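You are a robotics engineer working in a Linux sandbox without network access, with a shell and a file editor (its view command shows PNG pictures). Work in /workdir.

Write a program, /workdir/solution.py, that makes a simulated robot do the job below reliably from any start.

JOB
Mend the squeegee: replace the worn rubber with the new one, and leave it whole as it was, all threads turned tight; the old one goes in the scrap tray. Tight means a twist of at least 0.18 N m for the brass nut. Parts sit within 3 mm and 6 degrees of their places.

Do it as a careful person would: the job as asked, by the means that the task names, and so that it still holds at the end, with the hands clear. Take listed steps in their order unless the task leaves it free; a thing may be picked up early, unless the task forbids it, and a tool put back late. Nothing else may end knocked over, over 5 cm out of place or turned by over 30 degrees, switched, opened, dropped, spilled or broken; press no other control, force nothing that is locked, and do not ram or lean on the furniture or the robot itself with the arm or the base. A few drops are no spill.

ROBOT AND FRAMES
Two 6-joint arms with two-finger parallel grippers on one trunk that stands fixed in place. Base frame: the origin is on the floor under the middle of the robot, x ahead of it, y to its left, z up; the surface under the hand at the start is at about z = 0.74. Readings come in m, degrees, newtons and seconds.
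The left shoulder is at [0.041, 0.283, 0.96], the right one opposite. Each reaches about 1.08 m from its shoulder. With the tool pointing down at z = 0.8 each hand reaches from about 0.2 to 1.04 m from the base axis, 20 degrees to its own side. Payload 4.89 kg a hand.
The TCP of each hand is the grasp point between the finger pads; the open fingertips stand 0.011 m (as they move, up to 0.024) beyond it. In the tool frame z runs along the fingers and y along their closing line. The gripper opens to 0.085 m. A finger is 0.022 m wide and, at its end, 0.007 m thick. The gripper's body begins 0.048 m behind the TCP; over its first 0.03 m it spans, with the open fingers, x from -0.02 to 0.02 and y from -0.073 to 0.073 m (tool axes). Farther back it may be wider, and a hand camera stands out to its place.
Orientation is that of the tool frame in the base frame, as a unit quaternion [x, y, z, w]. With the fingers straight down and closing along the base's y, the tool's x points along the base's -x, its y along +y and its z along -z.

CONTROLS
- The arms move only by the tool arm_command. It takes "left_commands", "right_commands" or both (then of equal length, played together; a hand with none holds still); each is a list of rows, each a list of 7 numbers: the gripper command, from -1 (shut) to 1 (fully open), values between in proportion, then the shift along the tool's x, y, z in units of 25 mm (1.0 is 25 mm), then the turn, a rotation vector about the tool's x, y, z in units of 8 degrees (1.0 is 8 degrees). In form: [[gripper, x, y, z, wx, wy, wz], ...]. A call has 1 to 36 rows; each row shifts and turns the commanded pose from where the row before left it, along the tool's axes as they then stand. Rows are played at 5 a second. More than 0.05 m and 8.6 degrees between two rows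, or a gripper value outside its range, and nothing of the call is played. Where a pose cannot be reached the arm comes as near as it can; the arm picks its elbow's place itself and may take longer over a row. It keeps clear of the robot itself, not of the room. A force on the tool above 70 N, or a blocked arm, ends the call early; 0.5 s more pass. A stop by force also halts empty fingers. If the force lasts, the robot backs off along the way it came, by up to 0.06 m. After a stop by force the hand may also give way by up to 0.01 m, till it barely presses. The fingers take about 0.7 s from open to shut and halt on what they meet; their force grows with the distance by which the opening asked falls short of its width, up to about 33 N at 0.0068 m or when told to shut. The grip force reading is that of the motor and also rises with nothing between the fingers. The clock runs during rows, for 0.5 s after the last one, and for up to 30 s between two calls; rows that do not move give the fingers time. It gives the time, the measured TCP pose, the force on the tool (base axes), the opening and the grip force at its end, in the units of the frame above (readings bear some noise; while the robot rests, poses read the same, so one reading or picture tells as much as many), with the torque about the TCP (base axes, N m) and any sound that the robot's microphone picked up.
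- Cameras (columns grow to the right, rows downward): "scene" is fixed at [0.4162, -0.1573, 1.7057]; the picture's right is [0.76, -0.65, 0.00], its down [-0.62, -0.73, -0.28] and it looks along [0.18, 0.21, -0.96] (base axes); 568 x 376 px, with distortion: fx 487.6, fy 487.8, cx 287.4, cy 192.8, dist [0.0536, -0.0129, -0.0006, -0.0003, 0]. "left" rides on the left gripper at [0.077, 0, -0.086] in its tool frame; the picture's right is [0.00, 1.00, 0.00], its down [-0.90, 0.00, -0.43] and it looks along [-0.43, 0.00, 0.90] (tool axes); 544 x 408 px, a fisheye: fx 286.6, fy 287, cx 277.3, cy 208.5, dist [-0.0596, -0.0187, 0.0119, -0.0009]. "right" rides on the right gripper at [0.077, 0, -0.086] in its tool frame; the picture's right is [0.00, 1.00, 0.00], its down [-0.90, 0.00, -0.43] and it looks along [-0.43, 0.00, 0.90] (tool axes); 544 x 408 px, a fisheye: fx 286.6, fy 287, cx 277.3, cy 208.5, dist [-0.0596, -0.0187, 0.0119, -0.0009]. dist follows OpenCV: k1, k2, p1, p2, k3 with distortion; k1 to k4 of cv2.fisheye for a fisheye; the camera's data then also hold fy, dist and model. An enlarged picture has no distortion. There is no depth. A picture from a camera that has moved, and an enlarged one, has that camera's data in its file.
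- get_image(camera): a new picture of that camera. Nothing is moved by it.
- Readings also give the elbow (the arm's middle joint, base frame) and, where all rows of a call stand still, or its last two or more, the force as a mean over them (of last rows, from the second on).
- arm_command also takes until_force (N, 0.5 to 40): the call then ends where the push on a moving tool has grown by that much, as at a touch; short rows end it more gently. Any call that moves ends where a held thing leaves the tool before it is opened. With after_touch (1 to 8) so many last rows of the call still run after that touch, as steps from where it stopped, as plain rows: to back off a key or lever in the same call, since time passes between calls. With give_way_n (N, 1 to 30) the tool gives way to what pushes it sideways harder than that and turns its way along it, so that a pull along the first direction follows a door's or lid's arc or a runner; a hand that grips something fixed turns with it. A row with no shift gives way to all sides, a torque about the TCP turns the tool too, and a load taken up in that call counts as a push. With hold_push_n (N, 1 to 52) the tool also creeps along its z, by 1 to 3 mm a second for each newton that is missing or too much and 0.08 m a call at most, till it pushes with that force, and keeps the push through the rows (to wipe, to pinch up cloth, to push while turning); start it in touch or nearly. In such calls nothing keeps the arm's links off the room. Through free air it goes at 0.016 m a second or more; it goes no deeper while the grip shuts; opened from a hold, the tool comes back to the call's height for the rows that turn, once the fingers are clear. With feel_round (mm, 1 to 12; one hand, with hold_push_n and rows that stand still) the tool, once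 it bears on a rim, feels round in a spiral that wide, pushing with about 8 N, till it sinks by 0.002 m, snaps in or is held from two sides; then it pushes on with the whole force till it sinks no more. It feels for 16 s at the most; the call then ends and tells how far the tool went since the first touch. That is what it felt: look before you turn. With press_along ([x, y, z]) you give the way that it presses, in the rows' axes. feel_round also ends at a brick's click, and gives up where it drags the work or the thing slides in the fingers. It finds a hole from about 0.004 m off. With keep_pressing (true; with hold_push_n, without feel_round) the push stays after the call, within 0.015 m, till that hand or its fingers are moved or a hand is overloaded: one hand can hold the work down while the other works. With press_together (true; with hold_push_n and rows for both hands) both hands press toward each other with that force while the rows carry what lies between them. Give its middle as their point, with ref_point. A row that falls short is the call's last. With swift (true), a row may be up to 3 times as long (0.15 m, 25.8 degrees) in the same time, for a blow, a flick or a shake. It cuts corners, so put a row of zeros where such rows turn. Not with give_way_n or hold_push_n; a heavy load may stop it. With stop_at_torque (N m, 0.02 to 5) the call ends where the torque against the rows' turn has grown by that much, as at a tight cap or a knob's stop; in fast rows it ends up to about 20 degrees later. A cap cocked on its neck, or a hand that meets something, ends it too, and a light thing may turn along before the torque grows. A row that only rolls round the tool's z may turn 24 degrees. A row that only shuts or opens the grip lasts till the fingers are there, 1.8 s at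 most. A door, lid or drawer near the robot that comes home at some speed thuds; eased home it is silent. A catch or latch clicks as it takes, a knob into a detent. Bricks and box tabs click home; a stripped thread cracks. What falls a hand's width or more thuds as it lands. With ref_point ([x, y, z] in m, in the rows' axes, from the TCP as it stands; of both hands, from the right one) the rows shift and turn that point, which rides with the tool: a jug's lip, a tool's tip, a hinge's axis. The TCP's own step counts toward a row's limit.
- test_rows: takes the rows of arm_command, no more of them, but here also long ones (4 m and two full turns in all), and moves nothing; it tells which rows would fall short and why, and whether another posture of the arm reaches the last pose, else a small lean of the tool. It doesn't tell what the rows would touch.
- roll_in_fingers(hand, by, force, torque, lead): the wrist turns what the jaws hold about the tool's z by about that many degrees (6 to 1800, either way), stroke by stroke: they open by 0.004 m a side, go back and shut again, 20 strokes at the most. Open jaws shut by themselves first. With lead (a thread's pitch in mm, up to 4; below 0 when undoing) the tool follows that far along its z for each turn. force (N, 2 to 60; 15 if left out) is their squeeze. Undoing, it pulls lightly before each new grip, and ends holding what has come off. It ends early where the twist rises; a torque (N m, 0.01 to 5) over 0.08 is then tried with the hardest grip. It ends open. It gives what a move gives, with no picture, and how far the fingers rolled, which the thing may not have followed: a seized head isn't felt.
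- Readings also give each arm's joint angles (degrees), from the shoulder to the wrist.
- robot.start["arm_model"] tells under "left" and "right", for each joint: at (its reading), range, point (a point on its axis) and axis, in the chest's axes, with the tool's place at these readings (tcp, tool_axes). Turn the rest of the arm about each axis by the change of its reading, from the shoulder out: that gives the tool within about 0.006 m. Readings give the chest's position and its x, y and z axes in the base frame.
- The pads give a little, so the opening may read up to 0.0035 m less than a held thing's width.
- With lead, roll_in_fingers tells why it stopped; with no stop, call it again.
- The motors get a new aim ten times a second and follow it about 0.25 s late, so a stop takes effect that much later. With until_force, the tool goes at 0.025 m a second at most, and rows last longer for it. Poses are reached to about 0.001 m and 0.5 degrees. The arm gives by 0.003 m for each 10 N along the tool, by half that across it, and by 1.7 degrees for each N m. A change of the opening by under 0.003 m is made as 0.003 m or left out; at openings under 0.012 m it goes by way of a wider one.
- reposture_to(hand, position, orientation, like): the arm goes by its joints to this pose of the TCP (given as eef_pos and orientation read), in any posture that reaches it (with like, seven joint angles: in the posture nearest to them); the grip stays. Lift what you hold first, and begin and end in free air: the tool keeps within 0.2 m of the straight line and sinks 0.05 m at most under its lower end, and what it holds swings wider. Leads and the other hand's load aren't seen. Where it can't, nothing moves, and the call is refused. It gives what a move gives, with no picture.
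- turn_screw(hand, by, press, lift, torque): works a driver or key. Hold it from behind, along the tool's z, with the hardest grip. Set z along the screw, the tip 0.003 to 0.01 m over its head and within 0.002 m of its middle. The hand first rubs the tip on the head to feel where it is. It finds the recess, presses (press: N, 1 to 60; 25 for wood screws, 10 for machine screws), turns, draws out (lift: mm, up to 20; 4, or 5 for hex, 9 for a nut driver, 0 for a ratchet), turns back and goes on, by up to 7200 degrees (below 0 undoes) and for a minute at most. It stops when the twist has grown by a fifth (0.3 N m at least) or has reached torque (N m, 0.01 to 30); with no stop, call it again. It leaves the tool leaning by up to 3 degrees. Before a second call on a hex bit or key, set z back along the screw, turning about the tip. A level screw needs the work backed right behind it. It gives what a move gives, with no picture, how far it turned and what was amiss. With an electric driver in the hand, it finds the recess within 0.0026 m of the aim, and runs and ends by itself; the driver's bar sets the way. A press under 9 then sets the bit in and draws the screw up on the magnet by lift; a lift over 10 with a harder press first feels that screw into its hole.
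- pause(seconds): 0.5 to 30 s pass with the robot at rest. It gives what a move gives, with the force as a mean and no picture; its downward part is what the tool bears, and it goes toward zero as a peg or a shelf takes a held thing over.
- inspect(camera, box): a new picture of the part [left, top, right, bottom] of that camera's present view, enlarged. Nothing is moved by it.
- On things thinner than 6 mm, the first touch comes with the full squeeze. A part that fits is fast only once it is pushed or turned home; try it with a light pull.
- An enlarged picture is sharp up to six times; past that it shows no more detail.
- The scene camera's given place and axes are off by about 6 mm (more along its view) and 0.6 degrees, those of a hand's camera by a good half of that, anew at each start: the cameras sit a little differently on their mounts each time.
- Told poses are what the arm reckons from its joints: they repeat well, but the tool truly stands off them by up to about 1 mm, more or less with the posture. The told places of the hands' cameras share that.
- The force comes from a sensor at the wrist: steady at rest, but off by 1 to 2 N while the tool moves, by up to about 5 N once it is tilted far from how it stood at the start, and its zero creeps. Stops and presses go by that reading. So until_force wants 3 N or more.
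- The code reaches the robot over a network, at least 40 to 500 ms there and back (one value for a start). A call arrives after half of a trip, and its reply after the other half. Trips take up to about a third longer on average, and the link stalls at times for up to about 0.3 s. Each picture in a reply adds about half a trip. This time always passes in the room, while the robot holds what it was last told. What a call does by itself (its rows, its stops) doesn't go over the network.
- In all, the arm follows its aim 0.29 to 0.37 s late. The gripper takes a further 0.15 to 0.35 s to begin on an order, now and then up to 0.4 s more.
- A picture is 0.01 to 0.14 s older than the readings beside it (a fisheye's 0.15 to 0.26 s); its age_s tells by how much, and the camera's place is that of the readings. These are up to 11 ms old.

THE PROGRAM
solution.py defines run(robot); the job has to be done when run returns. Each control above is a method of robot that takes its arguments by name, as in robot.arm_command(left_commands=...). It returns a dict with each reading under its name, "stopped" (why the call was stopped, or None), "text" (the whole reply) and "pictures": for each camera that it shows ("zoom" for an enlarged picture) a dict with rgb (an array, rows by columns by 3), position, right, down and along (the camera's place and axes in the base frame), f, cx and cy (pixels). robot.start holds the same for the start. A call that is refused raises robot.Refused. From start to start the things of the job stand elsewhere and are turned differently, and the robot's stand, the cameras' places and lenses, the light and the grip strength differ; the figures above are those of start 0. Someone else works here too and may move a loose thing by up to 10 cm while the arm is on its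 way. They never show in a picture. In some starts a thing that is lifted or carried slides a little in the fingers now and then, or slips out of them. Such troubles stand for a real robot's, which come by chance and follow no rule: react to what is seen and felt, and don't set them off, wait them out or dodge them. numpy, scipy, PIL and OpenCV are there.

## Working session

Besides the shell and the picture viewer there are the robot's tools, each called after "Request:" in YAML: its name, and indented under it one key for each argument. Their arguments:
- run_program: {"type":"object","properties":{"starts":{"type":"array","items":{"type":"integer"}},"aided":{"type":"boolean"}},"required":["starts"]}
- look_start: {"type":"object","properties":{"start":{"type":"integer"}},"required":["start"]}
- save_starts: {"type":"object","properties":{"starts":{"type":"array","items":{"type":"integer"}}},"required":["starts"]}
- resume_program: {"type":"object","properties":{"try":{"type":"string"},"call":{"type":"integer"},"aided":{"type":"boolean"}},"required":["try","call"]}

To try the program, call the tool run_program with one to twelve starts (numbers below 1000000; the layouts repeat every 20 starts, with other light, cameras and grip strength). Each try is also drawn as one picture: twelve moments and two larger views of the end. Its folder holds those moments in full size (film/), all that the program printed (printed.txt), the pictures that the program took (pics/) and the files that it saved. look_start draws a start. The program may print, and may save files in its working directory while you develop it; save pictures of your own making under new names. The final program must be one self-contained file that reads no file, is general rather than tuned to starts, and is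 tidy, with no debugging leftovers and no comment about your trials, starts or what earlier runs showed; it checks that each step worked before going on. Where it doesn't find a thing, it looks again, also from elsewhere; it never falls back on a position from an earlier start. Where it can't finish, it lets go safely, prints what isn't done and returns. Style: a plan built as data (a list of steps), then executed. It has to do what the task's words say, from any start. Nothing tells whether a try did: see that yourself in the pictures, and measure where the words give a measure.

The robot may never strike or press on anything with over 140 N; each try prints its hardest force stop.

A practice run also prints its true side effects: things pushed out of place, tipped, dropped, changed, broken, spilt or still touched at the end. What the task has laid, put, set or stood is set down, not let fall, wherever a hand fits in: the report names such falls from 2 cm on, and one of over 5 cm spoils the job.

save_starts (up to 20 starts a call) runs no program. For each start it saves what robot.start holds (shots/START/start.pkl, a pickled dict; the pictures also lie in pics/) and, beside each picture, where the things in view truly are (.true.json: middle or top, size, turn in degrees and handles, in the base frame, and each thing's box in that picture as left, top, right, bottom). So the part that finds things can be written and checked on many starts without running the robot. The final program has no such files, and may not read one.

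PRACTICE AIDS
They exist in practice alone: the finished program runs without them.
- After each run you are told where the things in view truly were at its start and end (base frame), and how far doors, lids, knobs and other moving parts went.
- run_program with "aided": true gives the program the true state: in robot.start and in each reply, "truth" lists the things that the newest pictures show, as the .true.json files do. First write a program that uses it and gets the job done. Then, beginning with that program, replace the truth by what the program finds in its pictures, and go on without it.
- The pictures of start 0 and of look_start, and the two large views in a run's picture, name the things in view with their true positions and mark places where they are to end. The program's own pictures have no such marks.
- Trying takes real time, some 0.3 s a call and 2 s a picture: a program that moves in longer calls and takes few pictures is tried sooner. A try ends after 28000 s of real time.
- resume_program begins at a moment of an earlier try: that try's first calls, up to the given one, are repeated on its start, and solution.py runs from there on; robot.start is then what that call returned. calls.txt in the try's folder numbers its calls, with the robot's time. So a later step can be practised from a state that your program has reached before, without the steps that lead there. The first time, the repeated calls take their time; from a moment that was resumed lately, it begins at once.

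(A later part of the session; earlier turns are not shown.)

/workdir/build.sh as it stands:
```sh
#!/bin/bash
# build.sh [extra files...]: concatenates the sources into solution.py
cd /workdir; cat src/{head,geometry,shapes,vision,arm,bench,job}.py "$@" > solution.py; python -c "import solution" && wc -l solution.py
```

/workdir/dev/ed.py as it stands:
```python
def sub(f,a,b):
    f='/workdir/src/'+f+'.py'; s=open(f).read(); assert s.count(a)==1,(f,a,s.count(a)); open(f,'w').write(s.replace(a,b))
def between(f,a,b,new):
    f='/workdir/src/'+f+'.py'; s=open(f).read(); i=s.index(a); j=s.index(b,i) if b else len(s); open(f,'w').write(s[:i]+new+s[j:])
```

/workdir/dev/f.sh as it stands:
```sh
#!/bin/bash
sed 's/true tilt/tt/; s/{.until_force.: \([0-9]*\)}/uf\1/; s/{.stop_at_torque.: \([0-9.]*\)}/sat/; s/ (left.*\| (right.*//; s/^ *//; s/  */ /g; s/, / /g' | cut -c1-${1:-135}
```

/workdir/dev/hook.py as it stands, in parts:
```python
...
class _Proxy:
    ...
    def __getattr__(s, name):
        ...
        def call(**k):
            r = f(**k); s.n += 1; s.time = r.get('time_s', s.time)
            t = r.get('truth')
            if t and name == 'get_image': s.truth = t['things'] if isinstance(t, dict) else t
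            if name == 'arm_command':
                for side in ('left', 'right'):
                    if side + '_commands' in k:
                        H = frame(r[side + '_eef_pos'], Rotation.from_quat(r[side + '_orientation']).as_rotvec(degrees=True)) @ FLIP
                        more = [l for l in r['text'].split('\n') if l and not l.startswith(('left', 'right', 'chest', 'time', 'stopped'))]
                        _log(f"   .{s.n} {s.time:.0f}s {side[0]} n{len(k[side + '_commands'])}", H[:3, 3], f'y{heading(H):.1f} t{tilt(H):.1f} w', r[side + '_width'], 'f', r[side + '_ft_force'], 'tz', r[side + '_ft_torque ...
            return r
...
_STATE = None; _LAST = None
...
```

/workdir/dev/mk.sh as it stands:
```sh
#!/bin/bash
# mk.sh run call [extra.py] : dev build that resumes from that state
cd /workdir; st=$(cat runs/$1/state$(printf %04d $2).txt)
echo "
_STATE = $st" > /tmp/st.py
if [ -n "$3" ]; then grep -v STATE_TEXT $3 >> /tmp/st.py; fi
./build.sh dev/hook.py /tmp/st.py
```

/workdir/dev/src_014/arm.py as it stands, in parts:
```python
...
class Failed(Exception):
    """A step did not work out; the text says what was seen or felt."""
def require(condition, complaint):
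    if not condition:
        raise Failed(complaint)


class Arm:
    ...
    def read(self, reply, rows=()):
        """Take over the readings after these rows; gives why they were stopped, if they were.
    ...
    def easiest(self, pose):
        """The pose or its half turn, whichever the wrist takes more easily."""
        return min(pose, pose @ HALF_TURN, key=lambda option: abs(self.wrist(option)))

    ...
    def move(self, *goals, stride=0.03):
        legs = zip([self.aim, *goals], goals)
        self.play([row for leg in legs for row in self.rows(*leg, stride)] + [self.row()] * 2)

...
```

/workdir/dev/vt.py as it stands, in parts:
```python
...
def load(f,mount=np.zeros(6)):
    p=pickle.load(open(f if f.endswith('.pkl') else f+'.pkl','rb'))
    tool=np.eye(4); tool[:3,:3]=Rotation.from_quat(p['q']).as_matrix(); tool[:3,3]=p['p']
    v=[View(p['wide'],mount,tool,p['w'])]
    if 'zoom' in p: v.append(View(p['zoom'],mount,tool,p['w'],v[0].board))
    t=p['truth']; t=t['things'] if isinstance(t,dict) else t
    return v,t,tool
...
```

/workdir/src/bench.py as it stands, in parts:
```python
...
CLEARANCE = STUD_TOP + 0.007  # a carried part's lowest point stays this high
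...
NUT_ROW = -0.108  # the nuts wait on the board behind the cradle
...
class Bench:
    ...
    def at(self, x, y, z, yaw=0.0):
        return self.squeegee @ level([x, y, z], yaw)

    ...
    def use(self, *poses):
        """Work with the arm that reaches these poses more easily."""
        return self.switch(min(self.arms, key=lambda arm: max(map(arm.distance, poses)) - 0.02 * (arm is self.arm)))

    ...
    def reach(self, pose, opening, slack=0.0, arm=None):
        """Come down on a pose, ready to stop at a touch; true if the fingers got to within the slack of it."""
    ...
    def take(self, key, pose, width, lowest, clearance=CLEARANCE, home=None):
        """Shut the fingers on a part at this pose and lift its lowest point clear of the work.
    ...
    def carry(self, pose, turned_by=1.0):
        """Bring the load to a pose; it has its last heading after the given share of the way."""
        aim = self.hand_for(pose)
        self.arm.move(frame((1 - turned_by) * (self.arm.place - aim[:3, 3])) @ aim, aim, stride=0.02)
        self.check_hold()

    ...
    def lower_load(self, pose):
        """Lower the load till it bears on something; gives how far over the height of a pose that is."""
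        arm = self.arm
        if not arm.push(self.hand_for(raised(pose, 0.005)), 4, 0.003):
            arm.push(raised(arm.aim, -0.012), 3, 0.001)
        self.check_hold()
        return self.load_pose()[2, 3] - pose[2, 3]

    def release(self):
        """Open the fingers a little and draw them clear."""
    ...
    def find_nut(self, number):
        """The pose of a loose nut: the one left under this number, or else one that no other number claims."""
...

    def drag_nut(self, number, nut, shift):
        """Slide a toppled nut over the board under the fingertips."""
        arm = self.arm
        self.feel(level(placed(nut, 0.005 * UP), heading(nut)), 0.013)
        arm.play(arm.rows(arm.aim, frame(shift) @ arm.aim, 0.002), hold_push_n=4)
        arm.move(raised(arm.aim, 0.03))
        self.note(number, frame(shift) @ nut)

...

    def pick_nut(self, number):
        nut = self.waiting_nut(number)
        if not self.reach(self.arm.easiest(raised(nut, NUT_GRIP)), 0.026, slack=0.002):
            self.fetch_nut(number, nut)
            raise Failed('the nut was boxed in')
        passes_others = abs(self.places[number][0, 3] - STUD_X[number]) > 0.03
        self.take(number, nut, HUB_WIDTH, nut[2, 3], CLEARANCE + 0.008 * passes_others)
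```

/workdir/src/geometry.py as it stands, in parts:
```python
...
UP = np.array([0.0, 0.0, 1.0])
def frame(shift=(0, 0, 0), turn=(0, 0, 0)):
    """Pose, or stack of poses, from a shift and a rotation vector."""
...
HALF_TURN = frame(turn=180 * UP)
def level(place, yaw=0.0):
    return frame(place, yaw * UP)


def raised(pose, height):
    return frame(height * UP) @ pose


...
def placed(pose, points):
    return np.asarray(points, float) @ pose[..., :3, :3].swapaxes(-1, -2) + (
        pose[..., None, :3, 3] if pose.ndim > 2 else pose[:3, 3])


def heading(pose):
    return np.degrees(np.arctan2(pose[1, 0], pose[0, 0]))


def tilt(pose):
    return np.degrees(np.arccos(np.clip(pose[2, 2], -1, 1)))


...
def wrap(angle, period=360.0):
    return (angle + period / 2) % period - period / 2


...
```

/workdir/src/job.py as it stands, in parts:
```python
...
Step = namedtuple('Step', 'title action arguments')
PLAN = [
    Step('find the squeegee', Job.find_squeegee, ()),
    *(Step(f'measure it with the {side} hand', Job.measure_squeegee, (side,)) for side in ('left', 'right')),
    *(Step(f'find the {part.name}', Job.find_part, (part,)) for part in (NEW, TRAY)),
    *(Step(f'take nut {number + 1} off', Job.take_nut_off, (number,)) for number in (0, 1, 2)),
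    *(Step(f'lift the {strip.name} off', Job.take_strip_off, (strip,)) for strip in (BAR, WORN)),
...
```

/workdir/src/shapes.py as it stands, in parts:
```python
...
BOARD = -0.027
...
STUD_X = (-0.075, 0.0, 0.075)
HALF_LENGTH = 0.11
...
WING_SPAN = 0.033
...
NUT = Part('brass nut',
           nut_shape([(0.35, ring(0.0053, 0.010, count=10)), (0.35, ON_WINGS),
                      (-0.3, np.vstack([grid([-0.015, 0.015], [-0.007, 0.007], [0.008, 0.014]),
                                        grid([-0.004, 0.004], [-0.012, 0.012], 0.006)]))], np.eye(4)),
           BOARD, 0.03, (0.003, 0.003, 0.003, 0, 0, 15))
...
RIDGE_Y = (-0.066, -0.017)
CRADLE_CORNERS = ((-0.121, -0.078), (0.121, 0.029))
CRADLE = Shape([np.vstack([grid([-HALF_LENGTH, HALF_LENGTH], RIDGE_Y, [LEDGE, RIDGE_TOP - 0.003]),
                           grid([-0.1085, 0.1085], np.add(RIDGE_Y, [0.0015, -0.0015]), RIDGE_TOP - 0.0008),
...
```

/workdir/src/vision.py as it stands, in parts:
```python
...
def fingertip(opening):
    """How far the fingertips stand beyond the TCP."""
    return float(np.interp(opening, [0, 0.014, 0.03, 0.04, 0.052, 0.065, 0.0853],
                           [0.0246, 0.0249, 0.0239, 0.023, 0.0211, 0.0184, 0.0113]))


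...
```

```bash
cd /workdir && cat runs/018_start16/log.txt | grep -v "^  refine" | awk '/search/{ if ($0 ~ /edg (0\.[89]|1\.)/) print; next} {print}' | bash dev/f.sh 135 | head -100
```

```text
== wait 0 (call 0 470s)
.1 473s l n8 [0.6795 0.075 0.8537] y-90.0 t0.1 w 0.0442 f [0.1 -0.5 -0.1] tz -0.01 
.4 475s l n4 [0.6788 0.1447 0.8536] y-90.0 t0.1 w 0.0442 f [-0.4 -1.0 0.0] tz -0.01 
.7 480s l n5 [0.6285 0.135 0.9285] y-90.0 t0.1 w 0.0851 f [0.6 -0.7 0.0] tz -0.01 
.9 487s l n20 [0.6257 0.0775 0.8533] y47.0 t0.3 w 0.0445 f [0.0 -0.7 0.2] tz 0.01 
.12 490s l n5 [0.5774 0.026 0.8524] y47.0 t0.1 w 0.0445 f [-0.2 -1.0 -0.4] tz -0.01 
search brass nut v[4 5] [0.5845 0.0336 0.7618] y-132.7 t115.9 col 0.84 edg 0.92 ERR [-0.1 -0.3 -0.6] yaw 0.3 tt 115
.15 494s l n3 [0.5815 0.0366 0.8529] y47.2 t0.1 w 0.0 f [0.3 -1.7 0.7] tz -0.01 
.16 497s l n11 [0.5814 0.0366 0.8091] y47.2 t0.1 w 0.0 f [0.0 -0.7 -0.2] tz 0.02 uf4 
.17 499s l n4 [0.5813 0.0371 0.7978] y47.2 t0.1 w 0.0 f [0.2 -0.9 0.2] tz 0.01 uf4 
.18 502s l n26 [0.5814 0.0371 0.7921] y47.2 t0.1 w 0.0 f [-0.3 -0.8 0.6] tz 0.01 uf3 STOP9
.19 504s l n6 [0.572 0.0368 0.7919] y47.2 t0.3 w 0.0 f [2.2 -0.6 3.7] tz 0.0 {'hold_push_n': 4} 
.20 506s l n4 [0.5702 0.0368 0.8199] y47.2 t0.1 w 0.0 f [-0.4 -0.6 0.3] tz -0.01 
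.21 508s l n5 [0.6141 0.0776 0.8526] y47.6 t0.2 w 0.0445 f [0.0 -1.9 0.6] tz -0.01 
.24 510s l n4 [0.5672 0.0258 0.8536] y47.2 t0.3 w 0.0445 f [-0.1 -0.2 -0.5] tz 0.0 
search brass nut v[6 7] [0.5783 0.036 0.7622] y-133.6 t115.9 col 0.84 edg 0.93 ERR [-0.2 -0.8 -0.1] yaw 0.4 tt 115
.27 516s l n15 [0.541 0.0711 0.8449] y-43.4 t26.0 w 0.0445 f [0.6 -0.5 -0.2] tz 0.03 
.28 521s l n18 [0.5634 0.0506 0.7817] y-43.9 t25.9 w 0.0445 f [1.0 0.6 0.2] tz -0.04 uf4 
.29 523s l n4 [0.5661 0.0485 0.7769] y-43.8 t26.0 w 0.0406 f [0.7 -0.8 0.4] tz 0.03 uf4 STOP4
.30 524s l n3 [0.5649 0.0495 0.7776] y-43.8 t26.0 w 0.0435 f [0.6 -0.8 -0.3] tz 0.05 
.31 526s l n1 [0.5647 0.0495 0.7782] y-43.8 t25.5 w 0.0339 f [-0.2 -0.6 1.4] tz 0.04 
.32 530s l n11 [0.5644 0.0496 0.8286] y-43.8 t25.5 w 0.0339 f [0.8 -0.5 -1.2] tz 0.0 uf12 
.33 533s l n12 [0.5455 0.1341 0.8205] y0.9 t70.0 w 0.0339 f [1.3 -0.3 -1.7] tz 0.12 
.34 534s l n16 [0.5459 0.1346 0.8199] y1.1 t70.3 w 0.0339 f [1.3 -0.5 -1.9] tz 0.12 uf4 STOP4
.35 536s l n1 [0.5459 0.1353 0.821 ] y1.2 t70.5 w 0.0461 f [1.0 -0.3 -1.8] tz 0.1 ['the left forearm leant on something up to 36 N' 'ha
.36 538s l n4 [0.5131 0.1342 0.8312] y1.4 t70.4 w 0.0461 f [2.1 0.3 -1.5] tz 0.03 ['the left forearm leant on something up to 34 N' 'ha
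.37 542s l n18 [0.5708 0.0743 0.8529] y-89.8 t0.2 w 0.0461 f [-0.1 -0.1 0.0] tz 0.0 ['hardest press of base trunk or arm so far: 69 N' 
.40 545s l n5 [0.571 0.1444 0.8535] y-89.8 t0.1 w 0.0461 f [-0.4 -0.5 0.0] tz 0.0 ['hardest press of base trunk or arm so far: 69 N' 's
.43 550s l n5 [0.5209 0.1349 0.928 ] y-89.8 t0.2 w 0.0848 f [0.1 -1.3 -0.4] tz -0.01 ['hardest press of base trunk or arm so far: 69 N'
.45 554s l n5 [0.5597 0.0739 0.8535] y-104.7 t0.2 w 0.0448 f [-0.3 -0.3 -0.1] tz 0.01 ['hardest press of base trunk or arm so far: 69 N
.48 557s l n5 [0.5777 0.1418 0.8536] y-105.2 t0.4 w 0.0448 f [-0.2 -0.7 -0.4] tz 0.0 ['hardest press of base trunk or arm so far: 69 N'
search brass nut v[11 12] [0.5812 0.1328 0.7509] y-131.9 t0.0 col 0.83 edg 0.87 ERR [ 0.2 -0.2 -1.1] yaw 0.1 tt 0
== wait 1 (call 50 557s)
.51 561s l n7 [ 0.6791 -0.0003 0.8537] y-89.7 t0.2 w 0.0448 f [-0.2 -1.0 0.5] tz -0.02 ['hardest press of base trunk or arm so far: 69 
.54 564s l n5 [0.6788 0.0698 0.8537] y-89.7 t0.1 w 0.0448 f [0.0 -0.6 0.3] tz -0.01 ['hardest press of base trunk or arm so far: 69 N' 
.57 568s l n5 [0.6296 0.0594 0.9283] y-89.7 t0.3 w 0.0848 f [0.2 -0.4 0.0] tz -0.02 ['hardest press of base trunk or arm so far: 69 N' 
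.59 573s l n7 [ 0.5762 -0.0692 0.8535] y-109.0 t0.1 w 0.0442 f [0.0 -0.9 -0.5] tz 0.0 ['hardest press of base trunk or arm so far: 69 N
.62 576s l n5 [ 0.5991 -0.0026 0.8533] y-109.0 t0.1 w 0.0442 f [0.9 -0.5 0.1] tz 0.0 ['hardest press of base trunk or arm so far: 69 N'
search brass nut v[16 17] [ 0.5954 -0.0117 0.7666] y-108.5 t132.2 col 0.92 edg 0.95 ERR [-0.6 -0.3 -0.1] yaw 0.5 tt 132
.65 580s l n3 [ 0.5918 -0.0105 0.8533] y-108.6 t0.2 w 0.0 f [0.5 0.2 -0.6] tz -0.01 ['hardest press of base trunk or arm so far: 69 N' 
.66 583s l n11 [ 0.5916 -0.0105 0.8132] y-108.6 t0.2 w 0.0 f [-0.1 -0.5 0.1] tz 0.01 uf4 ['hardest press of base trunk or arm so far: 6
.67 585s l n5 [ 0.592 -0.011 0.8007] y-108.6 t0.2 w 0.0 f [0.2 -0.9 0.2] tz 0.01 uf4 ['hardest press of base trunk or arm so far: 69 N'
.68 588s l n26 [ 0.5921 -0.0107 0.7961] y-108.6 t0.2 w 0.0 f [0.6 -1.2 1.7] tz 0.0 uf3 STOP8
.69 591s l n11 [ 0.5712 -0.01 0.7958] y-108.4 t0.1 w 0.0 f [0.1 1.5 2.2] tz 0.0 {'hold_push_n': 4} ['hardest press of base trunk or arm
.70 593s l n4 [ 0.5711 -0.0102 0.8244] y-108.6 t0.2 w 0.0 f [0.2 -0.4 -0.1] tz -0.01 ['hardest press of base trunk or arm so far: 69 N'
.71 595s l n5 [ 0.5551 -0.0682 0.8527] y-108.5 t0.2 w 0.0435 f [-0.2 -0.6 0.3] tz -0.01 ['hardest press of base trunk or arm so far: 69
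.74 597s l n4 [ 0.5775 -0.0021 0.853 ] y-108.5 t0.3 w 0.0435 f [-0.2 -1.2 0.0] tz 0.0 ['hardest press of base trunk or arm so far: 69 N
search brass nut v[18 19] [ 0.5612 -0.0012 0.7623] y72.0 t110.5 col 0.93 edg 0.91 ERR [-0.8 0. 0.8] yaw 1.0 tt 115
.77 602s l n3 [ 0.5658 -0.0029 0.8532] y-108.0 t0.3 w 0.0 f [0.3 -0.3 0.1] tz 0.0 ['hardest press of base trunk or arm so far: 69 N' 's
.78 605s l n11 [ 0.5659 -0.0028 0.81 ] y-108.0 t0.3 w 0.0 f [0.4 -0.8 0.4] tz 0.02 uf4 ['hardest press of base trunk or arm so far: 69 
.79 607s l n4 [ 0.5658 -0.0027 0.7989] y-108.0 t0.3 w 0.0 f [0.0 -0.9 0.8] tz 0.02 uf4 ['hardest press of base trunk or arm so far: 69 
.80 609s l n26 [ 0.5662 -0.003 0.7921] y-108.0 t0.3 w 0.0 f [-0.4 0.0 1.3] tz 0.01 uf3 STOP9
.81 612s l n6 [ 0.5548 -0.0032 0.7889] y-108.0 t0.3 w 0.0 f [-0.1 -1.5 2.3] tz 0.01 {'hold_push_n': 4} ['hardest press of base trunk or
.82 613s l n4 [ 0.5547 -0.0032 0.8181] y-108.0 t0.3 w 0.0 f [-0.4 -0.8 0.0] tz 0.0 ['hardest press of base trunk or arm so far: 69 N' '
.83 615s l n5 [ 0.5316 -0.0582 0.8534] y-108.0 t0.4 w 0.0448 f [0.1 -0.8 0.1] tz 0.01 ['hardest press of base trunk or arm so far: 69 N
.86 618s l n5 [0.5542 0.0084 0.8531] y-108.0 t0.5 w 0.0448 f [-0.2 -0.9 0.1] tz 0.0 ['hardest press of base trunk or arm so far: 69 N' 
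search brass nut v[20 21] [ 0.5641 -0.0014 0.7614] y70.2 t114.7 col 0.92 edg 0.95 ERR [-0.3 -0.4 -0.7] yaw 0.2 tt 115
.89 622s l n3 [ 0.5685 -0.0027 0.8528] y-110.0 t0.1 w 0.0 f [0.3 -0.6 0.5] tz 0.0 ['hardest press of base trunk or arm so far: 69 N' 's
.90 625s l n12 [ 0.569 -0.0028 0.8086] y-110.0 t0.1 w 0.0 f [-0.1 -0.8 0.1] tz 0.0 uf4 ['hardest press of base trunk or arm so far: 69 
.91 627s l n4 [ 0.568 -0.0022 0.7967] y-110.0 t0.1 w 0.0 f [-0.1 -0.3 0.4] tz 0.02 uf4 ['hardest press of base trunk or arm so far: 69 
.92 629s l n26 [ 0.5681 -0.0023 0.792 ] y-110.0 t0.1 w 0.0 f [-0.3 0.0 0.7] tz 0.0 uf3 STOP8
.93 632s l n7 [ 0.5555 -0.0026 0.789 ] y-110.0 t0.2 w 0.0 f [0.3 0.0 5.2] tz 0.01 {'hold_push_n': 4} ['hardest press of base trunk or a
.94 634s l n4 [ 0.555 -0.0026 0.8162] y-110.0 t0.1 w 0.0 f [-0.3 -0.3 -0.1] tz -0.01 ['hardest press of base trunk or arm so far: 69 N'
.95 636s l n6 [ 0.5314 -0.0584 0.8531] y-109.4 t0.1 w 0.0445 f [-0.4 -1.0 0.0] tz 0.0 ['hardest press of base trunk or arm so far: 69 N
.98 638s l n5 [0.5548 0.0077 0.8529] y-110.0 t0.2 w 0.0445 f [-0.2 -1.4 0.5] tz 0.01 ['hardest press of base trunk or arm so far: 69 N'
search brass nut v[22 23] [ 0.5654 -0.0015 0.7619] y68.4 t115.8 col 0.93 edg 0.93 ERR [-0.2 -0.8 -0.4] yaw 0.4 tt 115
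.101 643s l n3 [ 0.5694 -0.0032 0.8535] y-111.8 t0.2 w 0.0 f [0.2 -0.5 -0.1] tz -0.02 ['hardest press of base trunk or arm so far: 69 N
.102 646s l n12 [ 0.5695 -0.003 0.8087] y-111.3 t0.2 w 0.0 f [-0.6 -0.6 0.3] tz 0.0 uf4 ['hardest press of base trunk or arm so far: 69
.103 648s l n4 [ 0.5694 -0.0031 0.7976] y-111.3 t0.2 w 0.0 f [-0.5 -0.2 0.5] tz 0.01 uf4 ['hardest press of base trunk or arm so far: 6
.104 650s l n26 [ 0.5696 -0.0034 0.792 ] y-111.3 t0.2 w 0.0 f [-0.2 -0.7 0.1] tz 0.0 uf3 STOP9
.105 652s l n7 [ 0.5554 -0.0028 0.7817] y-111.3 t0.2 w 0.0 f [0.4 -0.3 0.5] tz 0.02 {'hold_push_n': 4} ['hardest press of base trunk or
.106 654s l n4 [ 0.5552 -0.0027 0.8116] y-111.3 t0.2 w 0.0 f [0.1 -0.4 -0.1] tz -0.01 ['hardest press of base trunk or arm so far: 69 N
.107 656s l n6 [ 0.5287 -0.0572 0.8529] y-111.8 t0.2 w 0.0445 f [0.1 -0.3 0.1] tz 0.0 ['hardest press of base trunk or arm so far: 69 N
.110 659s l n5 [0.5559 0.0078 0.8533] y-111.8 t0.2 w 0.0445 f [-0.2 -0.8 0.0] tz 0.0 ['hardest press of base trunk or arm so far: 69 N'
.113 665s l n5 [ 0.5017 -0.0014 0.9284] y-111.8 t0.2 w 0.0851 f [-0.2 -0.6 0.4] tz -0.02 ['hardest press of base trunk or arm so far: 6
.115 668s l n6 [ 0.5691 -0.0707 0.8537] y-100.2 t0.3 w 0.0445 f [-0.4 -0.6 0.5] tz 0.0 ['hardest press of base trunk or arm so far: 69 
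.118 671s l n4 [ 0.5813 -0.0016 0.854 ] y-100.2 t0.2 w 0.0445 f [-0.2 -0.6 0.6] tz -0.01 ['hardest press of base trunk or arm so far: 6
search brass nut v[27 28] [ 0.5777 -0.01 0.7618] y79.9 t111.5 col 0.83 edg 0.91 ERR [-0.1 -0.5 0.1] yaw -0.1 tt 115
.121 675s l n3 [ 0.5819 -0.0105 0.8534] y-100.2 t0.2 w 0.0 f [-0.4 -0.8 -0.1] tz -0.01 ['hardest press of base trunk or arm so far: 69 
.122 678s l n11 [ 0.5821 -0.0109 0.8094] y-100.2 t0.2 w 0.0 f [-0.1 -0.4 0.8] tz 0.01 uf4 ['hardest press of base trunk or arm so far: 
.123 680s l n4 [ 0.582 -0.0106 0.7974] y-100.2 t0.2 w 0.0 f [-0.3 -0.7 0.4] tz -0.01 uf4 ['hardest press of base trunk or arm so far: 6
.124 682s l n26 [ 0.5819 -0.0108 0.7921] y-100.2 t0.2 w 0.0 f [0.0 -0.8 0.8] tz -0.01 uf3 STOP8
.125 686s l n14 [ 0.555 -0.0119 0.7821] y-100.2 t0.2 w 0.0 f [0.2 -0.2 -0.2] tz 0.0 {'hold_push_n': 4} ['hardest press of base trunk or
.126 688s l n4 [ 0.5548 -0.012 0.8119] y-100.2 t0.2 w 0.0 f [-0.3 -0.5 -0.4] tz 0.0 ['hardest press of base trunk or arm so far: 69 N' 
!! FAILED Failed('the nut does not stand on the board')
== let go and look again (call 126 688s)
.127 690s l n1 [ 0.5549 -0.012 0.8118] y-100.2 t0.2 w 0.0122 f [-0.2 -0.7 -0.5] tz 0.0 ['hardest press of base trunk or arm so far: 69 
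.128 691s l n4 [ 0.5546 -0.0118 0.8466] y-100.2 t0.2 w 0.0122 f [0.0 -0.4 -0.3] tz -0.02 ['hardest press of base trunk or arm so far: 6
.129 696s l n16 [0.6596 0.0598 0.9182] y0.3 t0.4 w 0.0851 f [0.1 -0.6 0.0] tz 0.0 ['hardest press of base trunk or arm so far: 69 N' 's
.131 700s l n14 [0.6583 0.0595 0.8672] y-89.7 t0.4 w 0.0851 f [0.4 -0.5 0.2] tz 0.0 ['hardest press of base trunk or arm so far: 69 N' 
== wait 1 (call 132 700s)
.133 705s l n8 [ 0.5396 -0.0689 0.8533] y-99.8 t0.3 w 0.0442 f [0.2 0.1 0.3] tz -0.01 ['hardest press of base trunk or arm so far: 69 N
.136 707s l n4 [ 0.5519 -0.0003 0.8531] y-100.2 t0.1 w 0.0442 f [0.4 -0.4 0.3] tz -0.01 ['hardest press of base trunk or arm so far: 69
.139 712s l n5 [ 0.5001 -0.01 0.9286] y-100.2 t0.2 w 0.0851 f [0.4 0.0 0.6] tz 0.0 ['hardest press of base trunk or arm so far: 69 N' '
.141 715s l n6 [ 0.5707 -0.0723 0.8533] y-98.8 t0.1 w 0.0445 f [-0.5 -0.6 0.4] tz 0.01 ['hardest press of base trunk or arm so far: 69 
.144 718s l n5 [ 0.5809 -0.0026 0.8535] y-98.8 t0.1 w 0.0445 f [0.8 -0.8 0.5] tz 0.0 ['hardest press of base trunk or arm so far: 69 N'
search brass nut v[34 35] [ 0.5778 -0.0112 0.7612] y81.3 t111.6 col 0.82 edg 0.91 ERR [-1. -0.5 -0.5] yaw 0.3 tt 115
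.147 723s l n3 [ 0.5823 -0.012 0.8533] y-98.8 t0.3 w 0.0 f [0.1 -0.1 0.3] tz 0.0 ['hardest press of base trunk or arm so far: 69 N' 'st
.148 726s l n12 [ 0.5823 -0.012 0.8088] y-98.8 t0.3 w 0.0 f [0.0 -0.4 0.7] tz 0.03 uf4 ['hardest press of base trunk or arm so far: 69 
.149 728s l n4 [ 0.5823 -0.0121 0.7967] y-98.8 t0.3 w 0.0 f [-0.1 0.0 0.5] tz 0.02 uf4 ['hardest press of base trunk or arm so far: 69 
```

```bash
cd /workdir && python - <<'E'
import pickle,glob,numpy as np
np.set_printoptions(precision=3,suppress=True)
s=pickle.load(open(sorted(glob.glob('shots/*/start.pkl'))[0],'rb'))
m=s['arm_model']['left']
for k,v in m.items():
    if isinstance(v,list) and isinstance(v[0],dict):
        for j in v: print(j)
    else: print(k,v)
E
grep -n "^ *3[3-6] \|^3[3-6]" runs/018_start16/calls.txt | cut -c1-300; grep "forearm" runs/018_start16/log.txt | cut -c1-260 | head -5; ls runs/018_start16/film | head -3
```

```text
at [7.94, 5.42, 0.01, 97.4, 102.79, 89.97, 7.95]
range [[-170.0, 170.0], [-95.0, 112.0], [0.0, 0.0], [2.0, 164.0], [-66.0, 273.0], [-170.0, 170.0], [-175.0, 175.0]]
point [[0.06, 0.42, 0.0], [0.0409, 0.2833, 0.0], [0.0409, 0.2833, 0.0], [0.0988, 0.4075, 0.4231], [0.4774, 0.3548, 0.3361], [0.4598, 0.229, 0.3361], [0.5588, 0.2151, 0.2361]]
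axis [[0.0, 0.0, -1.0], [0.1381, 0.9904, 0.0], [0.0, 0.0, 0.0], [0.1381, 0.9904, 0.0], [-0.1381, -0.9904, 0.0], [0.9904, -0.1381, -0.0005], [0.0005, 0.0004, 1.0]]
slides [False, False, False, False, False, False, False]
tcp [0.5587, 0.2151, 0.094]
tool_axes [[-1.0, -0.0002, 0.0005], [-0.0002, 1.0, -0.0004], [-0.0005, -0.0004, -1.0]]
33:33 68.1 s inspect
34:34 75.4 s arm_command
35:35 77.8 s arm_command
36:36 79.7 s arm_command
330:330 718.9 s inspect
331:331 722.8 s arm_command
332:332 726.1 s arm_command
333:333 727.9 s arm_command
334:334 730.0 s arm_command
335:335 733.8 s arm_command
336:336 735.6 s arm_command
337:337 737.7 s arm_command
338:338 738.0 s get_image
339:339 738.5 s inspect
340:340 740.4 s arm_command
341:341 740.7 s get_image
342:342 741.2 s inspect
343:343 744.7 s arm_command
344:344 745.0 s get_image
345:345 748.4 s arm_command
346:346 748.7 s get_image
347:347 749.2 s inspect
348:348 751.1 s arm_command
349:349 751.4 s get_image
350:350 751.8 s inspect
351:351 755.9 s arm_command
352:352 759.2 s arm_command
353:353 761.1 s arm_command
354:354 763.7 s arm_command
355:355 767.4 s arm_command
356:356 769.2 s arm_command
357:357 771.3 s arm_command
358:358 771.6 s get_image
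359:359 772.1 s inspect
360:360 774.2 s arm_command
361:361 774.5 s get_image
362:362 775.0 s inspect
363:363 778.5 s arm_command
364:364 778.8 s get_image
365:365 782.0 s arm_command
366:366 782.4 s get_image
367:367 782.9 s inspect
368:368 785.0 s arm_command
369:369 785.3 s get_image
   .34 534s l n16 [0.5459 0.1346 0.8199] y1.1 t70.3 w 0.0339 f [1.3, -0.5, -1.9] tz 0.12 {'until_force': 4} STOP4 (left arm was blocked (forearm on  ['the left forearm leant on something, up to 70 N', 'hardest press of base, trunk or arm so far: 69 
   .35 536s l n1 [0.5459 0.1353 0.821 ] y1.2 t70.5 w 0.0461 f [1.0, -0.3, -1.8] tz 0.1   ['the left forearm leant on something, up to 36 N', 'hardest press of base, trunk or arm so far: 69 
   .36 538s l n4 [0.5131 0.1342 0.8312] y1.4 t70.4 w 0.0461 f [2.1, 0.3, -1.5] tz 0.03   ['the left forearm leant on something, up to 34 N', 'hardest press of base, trunk or arm so far: 69 
   .316 1029s l n16 [ 0.5522 -0.0161  0.8288] y1.9 t70.4 w 0.0333 f [1.7, 0.5, -1.7] tz 0.0 {'until_force': 4} STOP5 (left arm was blocked (forearm on  ['the left forearm leant on something, up to 74 N', 'hardest press of base, trunk or arm so far: 72 
00_469s.png
01_521s.png
02_580s.png
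```

```bash
cd /workdir && python - <<'E'
exec(open('dev/ed.py').read())
between('bench','    def drag_nut(','    def pick_nut(','''    def wing_grips(self, nut, wait):
        """The hand's poses for taking a nut across its wing tips and for setting it down at its waiting place.

        A toppled nut is first laid there with its top toward the robot. From there it is stood up:
        the hand leans over till the nut will tip onto its foot by itself.
        """
        wrist = self.arm.wrist
        grip = level(placed(nut, 0.015 * UP), heading(nut) + 90)
        grip = grip if grip[:3, 0] @ nut[:3, 2] < 0 else grip @ HALF_TURN
        angle, toppled = wrap(heading(wait) - heading(grip)), tilt(nut) > 45
        if toppled and tilt(nut) < 125 and abs(angle) < 70 and (grip - wait)[:3, 3] @ wait[:3, 0] < 0:
            return grip @ frame(turn=[0, 75 - tilt(nut), 0]) @ frame([0.006, 0, 0]), wait @ frame(turn=[0, -50, 0])
        outward = np.sign((grip - self.squeegee)[:3, 3] @ wait[:3, 0] * np.cos(np.radians(angle)))
        grip = grip @ frame([0.009 * outward * toppled, 0, 0])
        turn = frame(turn=np.clip(angle, -120, 120) * UP)
        grip = min(grip, grip @ HALF_TURN, key=lambda way: max(abs(wrist(way)), abs(wrist(way @ turn))))
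        return grip, grip @ turn

    def fetch_nut(self, number, nut):
        """Bring a stray nut, standing or toppled, to its waiting place."""
        arm, wait = self.arm, self.at(STUD_X[number], NUT_ROW, BOARD, 90)
        grip, end = self.wing_grips(nut, wait)
        lowest = placed(nut, NUT.shape.points)[:, 2].min()
        depth = grip[2, 3] - lowest + 0.002
        require(self.reach(grip @ frame((fingertip(WING_SPAN) - depth) * UP), WING_SPAN + 0.007, slack=depth),
                'the nut is boxed in')
        arm.move(arm.aim @ frame(0.0015 * UP))
        self.take(number, nut, WING_SPAN, lowest, CLEARANCE + 0.008)
        goal = end @ self.load.grasp
        goal[:3, 3] = wait[:3, 3] + (goal[2, 3] - placed(goal, NUT.shape.points)[:, 2].min()) * UP
        self.carry(raised(goal, CLEARANCE + 0.008 - BOARD))
        self.lower_load(goal)
        self.release()

    def waiting_nut(self, number):
        """The pose of a loose nut, after seeing to it that it stands on the board behind the cradle."""
        for _ in range(4):
            nut = self.find_nut(number)
            x, y, z = self.places[number][:3, 3]
            if tilt(nut) < 45 and abs(z - BOARD) < 0.003 and abs(y - NUT_ROW) < 0.018 and abs(x) < HALF_LENGTH:
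                return raised(nut, BOARD - z)
            self.fetch_nut(number, nut)
        raise Failed('the nut does not stand on the board')

''')
sub('shapes','CRADLE_CORNERS = ((-0.121, -0.078), (0.121, 0.029))\n','')
E
cat > dev/e7.py <<'E'

_STATE['title'] = 'wait 0'
def _wait(job, n):
    job.use(job.squeegee)
    if n == 0:
        for k in range(3): job.places[k] = level([STUD_X[k], NUT_ROW, BOARD])
    job.waiting_nut(n)
PLAN[:] = [Step(f'wait {n}', _wait, (n,)) for n in range(3)]
ATTEMPTS = 2
E
sed -i "s/'chest', 'time', 'stopped'))\]/'chest', 'time', 'stopped', 'hardest'))]/" dev/hook.py
cat > dev/g.sh <<'E'
#!/bin/bash
# g.sh run : compact log with good fits only
grep -v "^  refine" /workdir/runs/$1/log.txt | awk '/search/{ if ($0 ~ /edg (0\.[89]|1\.)/) print; next} / w 0.044.* n[0-9]|w 0.08/{next} {print}' | bash /workdir/dev/f.sh ${2:-125}
E
chmod +x dev/g.sh; dev/mk.sh 016_start16 184 dev/e7.py
```

```text
1381 solution.py
```

Request:
resume_program:
  try: "016_start16"
  call: 184
  aided: true

```text
start 16: the program ran to its end; ended at 588 s after 58 calls; force stops 0; side effects: none; picture: runs/019_start16/film.png
truly, at the start (base frame, m): new rubber middle [0.681, -0.155, 0.764], turned 0.0 degrees; clamp bar middle [0.679, 0.06, 0.774], turned -90.0 degrees; brass nut middle [0.679, 0.135, 0.789], turned -90.0 degrees; brass nut middle [0.679, 0.06, 0.789], turned -90.0 degrees; brass nut middle [0.679, -0.015, 0.789], turned -90.0 degrees; worn rubber middle [0.689, 0.06, 0.764], turned -90.0 degrees; scrap top [0.681, 0.3, 0.756], turned -90.0 degrees; scrap tray middle [0.681, 0.3, 0.766], turned -90.0 degrees; number two stencil middle [0.446, 0.45, 0.748], turned -94.0 degrees; squeegee handle middle [0.655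, 0.06, 0.77], turned -90.0 degrees; mending board middle [0.681, 0.06, 0.752], turned -90.0 degrees; squeegee leaflet middle [0.951, 0.036, 0.873], turned -90.0 degrees
truly, at the end (base frame, m): new rubber middle [0.681, -0.155, 0.764], turned 0.0 degrees; clamp bar middle [0.678, 0.059, 0.774], turned -90.0 degrees; brass nut middle [0.581, 0.134, 0.762], turned 44.0 degrees; brass nut middle [0.577, 0.057, 0.758], turned -113.0 degrees; brass nut middle [0.589, -0.009, 0.76], turned 71.0 degrees; worn rubber middle [0.688, 0.059, 0.764], turned -90.0 degrees; scrap top [0.681, 0.3, 0.756], turned -90.0 degrees; number two stencil middle [0.446, 0.45, 0.748], turned -94.0 degrees; scrap tray middle [0.681, 0.3, 0.766], turned -90.0 degrees; red t-shirt middle [0.51, -0.637, 0.766], its own corners (two of the hem, then the upper outer ends) [[0.502, -0.655, 0.741], [0.561, -0.621, 0.741], [0.597, -0.599, 0.745], [0.437, -0.703, 0.741]], the middle of its top edge [0.625, -0.637, 0.741], 24% lying open; letter a stencil middle [0.686, 0.59, 0.748], turned -178.0 degrees
wait 1: the fingers shut to 0 mm
wait 1: the fingers shut to 0 mm
Not done: wait 1; wait 2
```

```bash
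cd /workdir && dev/g.sh 019_start16 | head -60; ls runs/019_start16/film
```

```text
== wait 0 (call 0 470s)
.1 473s l n8 [0.5714 0.0751 0.854 ] y-89.8 t0.4 w 0.0442 f [0.2 -1.2 -0.5] tz -0.01 
.4 475s l n4 [0.5708 0.1445 0.8532] y-89.8 t0.2 w 0.0442 f [-0.4 -1.1 -0.5] tz -0.01 
search brass nut v[1 2] [0.5808 0.1335 0.7513] y-135.8 t0.0 col 0.98 edg 0.97 ERR [-0.2 -0.5 -0.7] yaw 0.2 tt 0
== wait 1 (call 6 475s)
.7 479s l n7 [ 0.5706 -0.0005 0.8536] y-89.9 t0.2 w 0.0442 f [-0.5 -0.2 0.2] tz 0.01 
.10 482s l n4 [0.5703 0.0695 0.8535] y-89.9 t0.3 w 0.0442 f [0.0 -1.4 0.1] tz -0.01 
search brass nut v[3 4] [0.5844 0.0326 0.7607] y-133.4 t111.5 col 0.99 edg 0.89 ERR [-0.4 -1.1 -0.9] yaw -0.4 tt 115
.13 488s l n8 [0.5681 0.0486 0.8534] y-43.5 t0.2 w 0.04 f [0.2 -0.7 0.0] tz -0.01 
.14 492s l n18 [0.5684 0.0482 0.7854] y-43.7 t0.1 w 0.04 f [-0.6 -1.0 0.4] tz 0.02 uf4 
.15 494s l n5 [0.5678 0.0488 0.7748] y-43.7 t0.1 w 0.04 f [0.3 -1.4 1.4] tz 0.0 uf4 STOP5
.16 496s l n3 [0.5678 0.0486 0.7754] y-43.7 t0.1 w 0.04 f [0.5 -0.3 0.5] tz 0.0 
.17 498s l n1 [0.5678 0.0485 0.7756] y-43.2 t0.2 w 0.0336 f [-0.4 -0.6 0.7] tz -0.01 
.18 501s l n11 [0.5677 0.0492 0.8285] y-43.2 t0.2 w 0.0336 f [-0.5 0.1 0.3] tz -0.02 uf12 
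.19 503s l n9 [0.5478 0.0593 0.8282] y0.1 t0.4 w 0.0336 f [0.6 -0.2 0.6] tz 0.0 
.20 508s l n16 [0.548 0.0592 0.7822] y0.0 t0.1 w 0.0336 f [-0.2 -1.6 0.2] tz 0.0 uf4 
.21 510s l n13 [0.548 0.059 0.7755] y0.0 t0.1 w 0.0336 f [0.5 0.2 0.4] tz -0.01 uf3 STOP9
.22 512s l n1 [0.548 0.059 0.7755] y0.0 t0.1 w 0.0461 f [0.4 0.1 0.1] tz 0.0 
.23 513s l n4 [0.548 0.059 0.8109] y0.0 t0.1 w 0.0461 f [-0.2 -0.3 0.0] tz -0.03 
.24 518s l n16 [ 0.5709 -0.0008 0.8534] y-90.2 t0.4 w 0.0432 f [-0.2 -0.4 0.2] tz -0.01 
.27 520s l n4 [0.5709 0.0692 0.8532] y-90.2 t0.0 w 0.0432 f [0.6 -0.8 -0.4] tz 0.0 
search brass nut v[5 6] [0.5701 0.0589 0.7617] y-89.4 t114.8 col 0.90 edg 0.93 ERR [ 0. -0.2 -0.5] yaw -0.4 tt 115
.30 527s l n16 [0.4985 0.0586 0.8335] y0.8 t40.0 w 0.04 f [1.0 -0.6 -1.9] tz 0.1 
.31 532s l n18 [0.5454 0.0589 0.7788] y0.8 t40.0 w 0.04 f [0.7 -1.0 -1.4] tz 0.14 uf4 
.32 533s l n4 [0.5465 0.0588 0.7765] y0.8 t40.0 w 0.04 f [1.2 -0.9 -0.3] tz 0.12 uf4 STOP3
.33 535s l n3 [0.5462 0.0587 0.7773] y0.8 t39.9 w 0.04 f [0.2 -0.9 -0.8] tz 0.1 
.34 536s l n1 [0.5458 0.0587 0.7778] y0.8 t39.9 w 0.0 f [1.0 -1.4 -1.5] tz 0.15 
!! FAILED Failed('the fingers shut to 0 mm')
== let go and look again (call 34 536s)
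.35 538s l n1 [0.5458 0.0589 0.778 ] y0.8 t39.9 w 0.0122 f [1.2 -1.1 -1.4] tz 0.13 
.36 540s l n4 [0.5229 0.0585 0.8044] y0.8 t39.9 w 0.0122 f [0.8 -0.8 -1.6] tz 0.1 
== wait 1 (call 40 548s)
.41 552s l n6 [ 0.5707 -0.0006 0.8532] y-89.4 t0.2 w 0.0445 f [0.0 -0.4 0.0] tz 0.0 
.44 554s l n4 [0.5693 0.0687 0.8533] y-89.4 t0.0 w 0.0445 f [0.1 -1.3 -0.2] tz 0.0 
search brass nut v[9 10] [0.5761 0.0588 0.7622] y-88.1 t114.9 col 0.89 edg 0.91 ERR [ 0.1 -0.5 -0.1] yaw -0.1 tt 115
.47 561s l n16 [0.5053 0.0562 0.8334] y2.0 t40.1 w 0.0403 f [0.8 -0.4 -1.2] tz 0.05 
.48 566s l n18 [0.5506 0.0571 0.7801] y1.7 t39.8 w 0.0403 f [0.6 -1.1 -1.3] tz 0.12 uf4 
.49 567s l n5 [0.5539 0.0574 0.7765] y1.7 t39.8 w 0.0403 f [0.7 -0.6 -0.1] tz 0.07 uf4 STOP4
.50 569s l n3 [0.5524 0.0576 0.7773] y1.7 t39.8 w 0.0403 f [0.9 -0.6 -1.4] tz 0.07 
.51 571s l n1 [0.5523 0.0576 0.7774] y1.7 t39.8 w 0.0 f [0.9 -0.8 -0.7] tz 0.08 
!! FAILED Failed('the fingers shut to 0 mm')
== let go and look again (call 51 571s)
.52 572s l n1 [0.5523 0.0577 0.7778] y1.7 t39.8 w 0.0122 f [0.3 0.0 0.4] tz 0.09 
.53 574s l n4 [0.5303 0.0573 0.8044] y2.2 t39.8 w 0.0122 f [0.9 -1.3 -1.6] tz 0.13 
== withdraw (call 57 582s)
END 587.4
00_469s.png
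01_469s.png
02_494s.png
03_494s.png
04_520s.png
05_520s.png
06_548s.png
07_548s.png
08_577s.png
09_577s.png
10_588s.png
11_588s.png
```

```bash
cd /workdir && sed -i 's/@ frame(\[0.006, 0, 0\]), wait/@ frame([0.01, 0, 0]), wait/' src/bench.py && dev/mk.sh 016_start16 184 dev/e7.py
```

```text
1381 solution.py
```

Request:
resume_program:
  try: "016_start16"
  call: 184
  aided: true

```text
start 16: the program ran to its end; ended at 806 s after 153 calls; force stops 0; side effects: none; picture: runs/020_start16/film.png
truly, at the start (base frame, m): new rubber middle [0.681, -0.155, 0.764], turned 0.0 degrees; clamp bar middle [0.679, 0.06, 0.774], turned -90.0 degrees; brass nut middle [0.679, 0.135, 0.789], turned -90.0 degrees; brass nut middle [0.679, 0.06, 0.789], turned -90.0 degrees; brass nut middle [0.679, -0.015, 0.789], turned -90.0 degrees; worn rubber middle [0.689, 0.06, 0.764], turned -90.0 degrees; scrap top [0.681, 0.3, 0.756], turned -90.0 degrees; scrap tray middle [0.681, 0.3, 0.766], turned -90.0 degrees; number two stencil middle [0.446, 0.45, 0.748], turned -94.0 degrees; squeegee handle middle [0.655, 0.06, 0.77], turned -90.0 degrees; mending board middle [0.681, 0.06, 0.752], turned -90.0 degrees; squeegee leaflet middle [0.951, 0.036, 0.873], turned -90.0 degrees
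truly, at the end (base frame, m): new rubber middle [0.681, -0.155, 0.764], turned 0.0 degrees; clamp bar middle [0.678, 0.059, 0.774], turned -90.0 degrees; brass nut middle [0.581, 0.134, 0.762], turned 44.0 degrees; brass nut middle [0.563, 0.06, 0.758], turned -89.0 degrees; brass nut middle [0.589, -0.009, 0.76], turned 71.0 degrees; worn rubber middle [0.688, 0.059, 0.764], turned -90.0 degrees; scrap top [0.681, 0.3, 0.756], turned -90.0 degrees; number two stencil middle [0.446, 0.45, 0.748], turned -94.0 degrees; scrap tray middle [0.681, 0.3, 0.766], turned -90.0 degrees; red t-shirt middle [0.51, -0.637, 0.766], its own corners (two of the hem, then the upper outer ends) [[0.502, -0.655, 0.741], [0.561, -0.621, 0.741], [0.597, -0.599, 0.745], [0.437, -0.703, 0.741]], the middle of its top edge [0.625, -0.637, 0.741], 24% lying open; letter a stencil middle [0.686, 0.59, 0.748], turned -178.0 degrees
wait 1: the nut does not stand on the board
wait 1: the nut does not stand on the board
Not done: wait 1; wait 2
```

```bash
cd /workdir && dev/g.sh 020_start16 | sed -n '21,56p'
```

```text
.27 520s l n4 [0.5709 0.0696 0.8533] y-89.9 t0.2 w 0.0432 f [-0.1 -1.2 0.5] tz 0.01 
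search brass nut v[5 6] [0.5704 0.0592 0.7617] y-89.0 t114.8 col 0.91 edg 0.92 ERR [-0.7 -1. -0.5] yaw 0.0 tt 115
.30 526s l n16 [0.5039 0.0582 0.8334] y0.8 t39.7 w 0.04 f [1.1 -0.7 -1.5] tz 0.1 
.31 531s l n18 [0.5493 0.0588 0.78 ] y0.8 t39.7 w 0.04 f [0.3 -1.0 -1.1] tz 0.12 uf4 
.32 532s l n5 [0.5532 0.0584 0.7765] y0.8 t39.7 w 0.04 f [0.5 -1.3 -0.7] tz 0.14 uf4 STOP5
.33 534s l n3 [0.5518 0.0585 0.7773] y0.9 t39.7 w 0.04 f [0.7 -1.5 -1.2] tz 0.18 
.34 536s l n1 [0.5517 0.0584 0.7774] y0.8 t39.7 w 0.0339 f [0.6 -1.5 -1.0] tz 0.17 
.35 539s l n11 [0.5515 0.0585 0.8284] y0.8 t39.7 w 0.0339 f [0.5 -0.2 -1.2] tz 0.03 uf12 
.36 541s l n5 [0.5496 0.0587 0.8278] y0.2 t50.2 w 0.0339 f [0.9 -0.9 -1.6] tz 0.13 
.37 545s l n16 [0.5502 0.0587 0.7817] y0.2 t50.2 w 0.0339 f [0.6 -0.8 -1.5] tz 0.12 uf4 
.38 548s l n13 [0.5503 0.0589 0.7765] y0.2 t50.2 w 0.0339 f [1.4 -0.4 -0.2] tz 0.06 uf3 STOP8
.39 549s l n1 [0.5502 0.0589 0.7765] y0.2 t50.2 w 0.0464 f [0.8 -0.6 -0.6] tz 0.1 
.40 551s l n4 [0.5235 0.0592 0.7991] y0.2 t50.2 w 0.0464 f [1.3 -1.3 -1.2] tz 0.17 
.41 555s l n17 [ 0.5718 -0.0008 0.8533] y-89.8 t0.3 w 0.0432 f [0.1 -0.3 -0.1] tz 0.01 
.44 558s l n5 [0.5713 0.0696 0.8536] y-89.7 t0.3 w 0.0432 f [0.2 -0.5 0.2] tz 0.0 
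search brass nut v[7 8] [0.5724 0.0586 0.7618] y-89.5 t114.6 col 0.88 edg 0.94 ERR [-0.7 -0.5 -0.4] yaw -0.5 tt 115
.47 565s l n16 [0.5065 0.0576 0.8349] y0.4 t39.6 w 0.0403 f [0.7 -1.1 -1.2] tz 0.13 
.48 570s l n18 [0.5529 0.0585 0.7797] y0.4 t39.6 w 0.0403 f [0.4 -0.3 -1.3] tz 0.04 uf4 
.49 571s l n4 [0.5556 0.0587 0.7763] y0.4 t39.6 w 0.0403 f [0.7 -1.0 -0.3] tz 0.11 uf4 STOP4
.50 573s l n3 [0.5541 0.059 0.7772] y0.4 t39.6 w 0.0403 f [0.6 -1.3 -1.3] tz 0.15 
.51 574s l n1 [0.5541 0.059 0.7773] y0.4 t39.6 w 0.0339 f [0.5 -1.3 -1.3] tz 0.15 
.52 578s l n11 [0.5543 0.0585 0.8283] y0.4 t39.6 w 0.0339 f [-0.1 -0.6 -1.6] tz 0.06 uf12 
.53 580s l n5 [0.5504 0.0597 0.828 ] y0.3 t50.1 w 0.0339 f [0.8 -1.5 -2.1] tz 0.21 
.54 584s l n16 [0.5506 0.0597 0.7818] y0.3 t50.1 w 0.0339 f [0.6 -0.8 -2.0] tz 0.13 uf4 
.55 586s l n13 [0.5506 0.0596 0.7765] y0.3 t50.1 w 0.0339 f [1.4 -0.2 -0.8] tz 0.07 uf3 STOP8
.56 588s l n1 [0.5506 0.0596 0.7765] y0.3 t50.1 w 0.0464 f [1.1 -0.4 -1.1] tz 0.08 
.57 589s l n4 [0.5242 0.0602 0.7991] y0.3 t50.1 w 0.0464 f [1.1 -1.0 -1.9] tz 0.14 
.58 594s l n17 [ 0.5718 -0.0004 0.8533] y-89.4 t0.3 w 0.0432 f [0.3 -0.8 0.2] tz 0.0 
.61 596s l n4 [0.5716 0.069 0.8537] y-89.4 t0.3 w 0.0432 f [0.0 -1.5 0.5] tz 0.01 
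search brass nut v[9 10] [0.5722 0.0599 0.7621] y-89.5 t114.8 col 0.89 edg 0.93 ERR [ 0.1 -0.2 -0.1] yaw -0.5 tt 115
.64 603s l n16 [0.5061 0.0593 0.8338] y0.2 t39.8 w 0.04 f [0.3 -1.0 -1.6] tz 0.1 
.65 608s l n18 [0.5513 0.0602 0.7798] y0.0 t39.8 w 0.04 f [0.6 -1.7 -1.1] tz 0.18 uf4 
.66 609s l n5 [0.5555 0.0595 0.7766] y0.2 t39.8 w 0.0403 f [0.5 -1.2 -0.5] tz 0.11 uf4 STOP5
.67 611s l n3 [0.5539 0.0594 0.7774] y0.7 t39.8 w 0.0403 f [0.8 -0.3 -1.5] tz 0.05 
.68 612s l n1 [0.5538 0.0594 0.7775] y0.7 t39.8 w 0.0339 f [0.5 -0.4 -0.9] tz 0.07 
.69 616s l n11 [0.5537 0.0593 0.8284] y0.7 t39.8 w 0.0339 f [0.5 -0.3 -2.0] tz 0.03 uf12 
```

```bash
cd /workdir && python - <<'E'
exec(open('dev/ed.py').read())
sub('bench','''            return grip @ frame(turn=[0, 75 - tilt(nut), 0]) @ frame([0.01, 0, 0]), wait @ frame(turn=[0, -50, 0])
''','''            sideways = self.arm.easiest(wait @ frame(turn=90 * UP)) @ frame(turn=[0, 55, 0])
            return grip @ frame(turn=[0, 75 - tilt(nut), 0]) @ frame([0.01, 0, 0]), sideways
''')
E
dev/mk.sh 016_start16 184 dev/e7.py
```

```text
1382 solution.py
```

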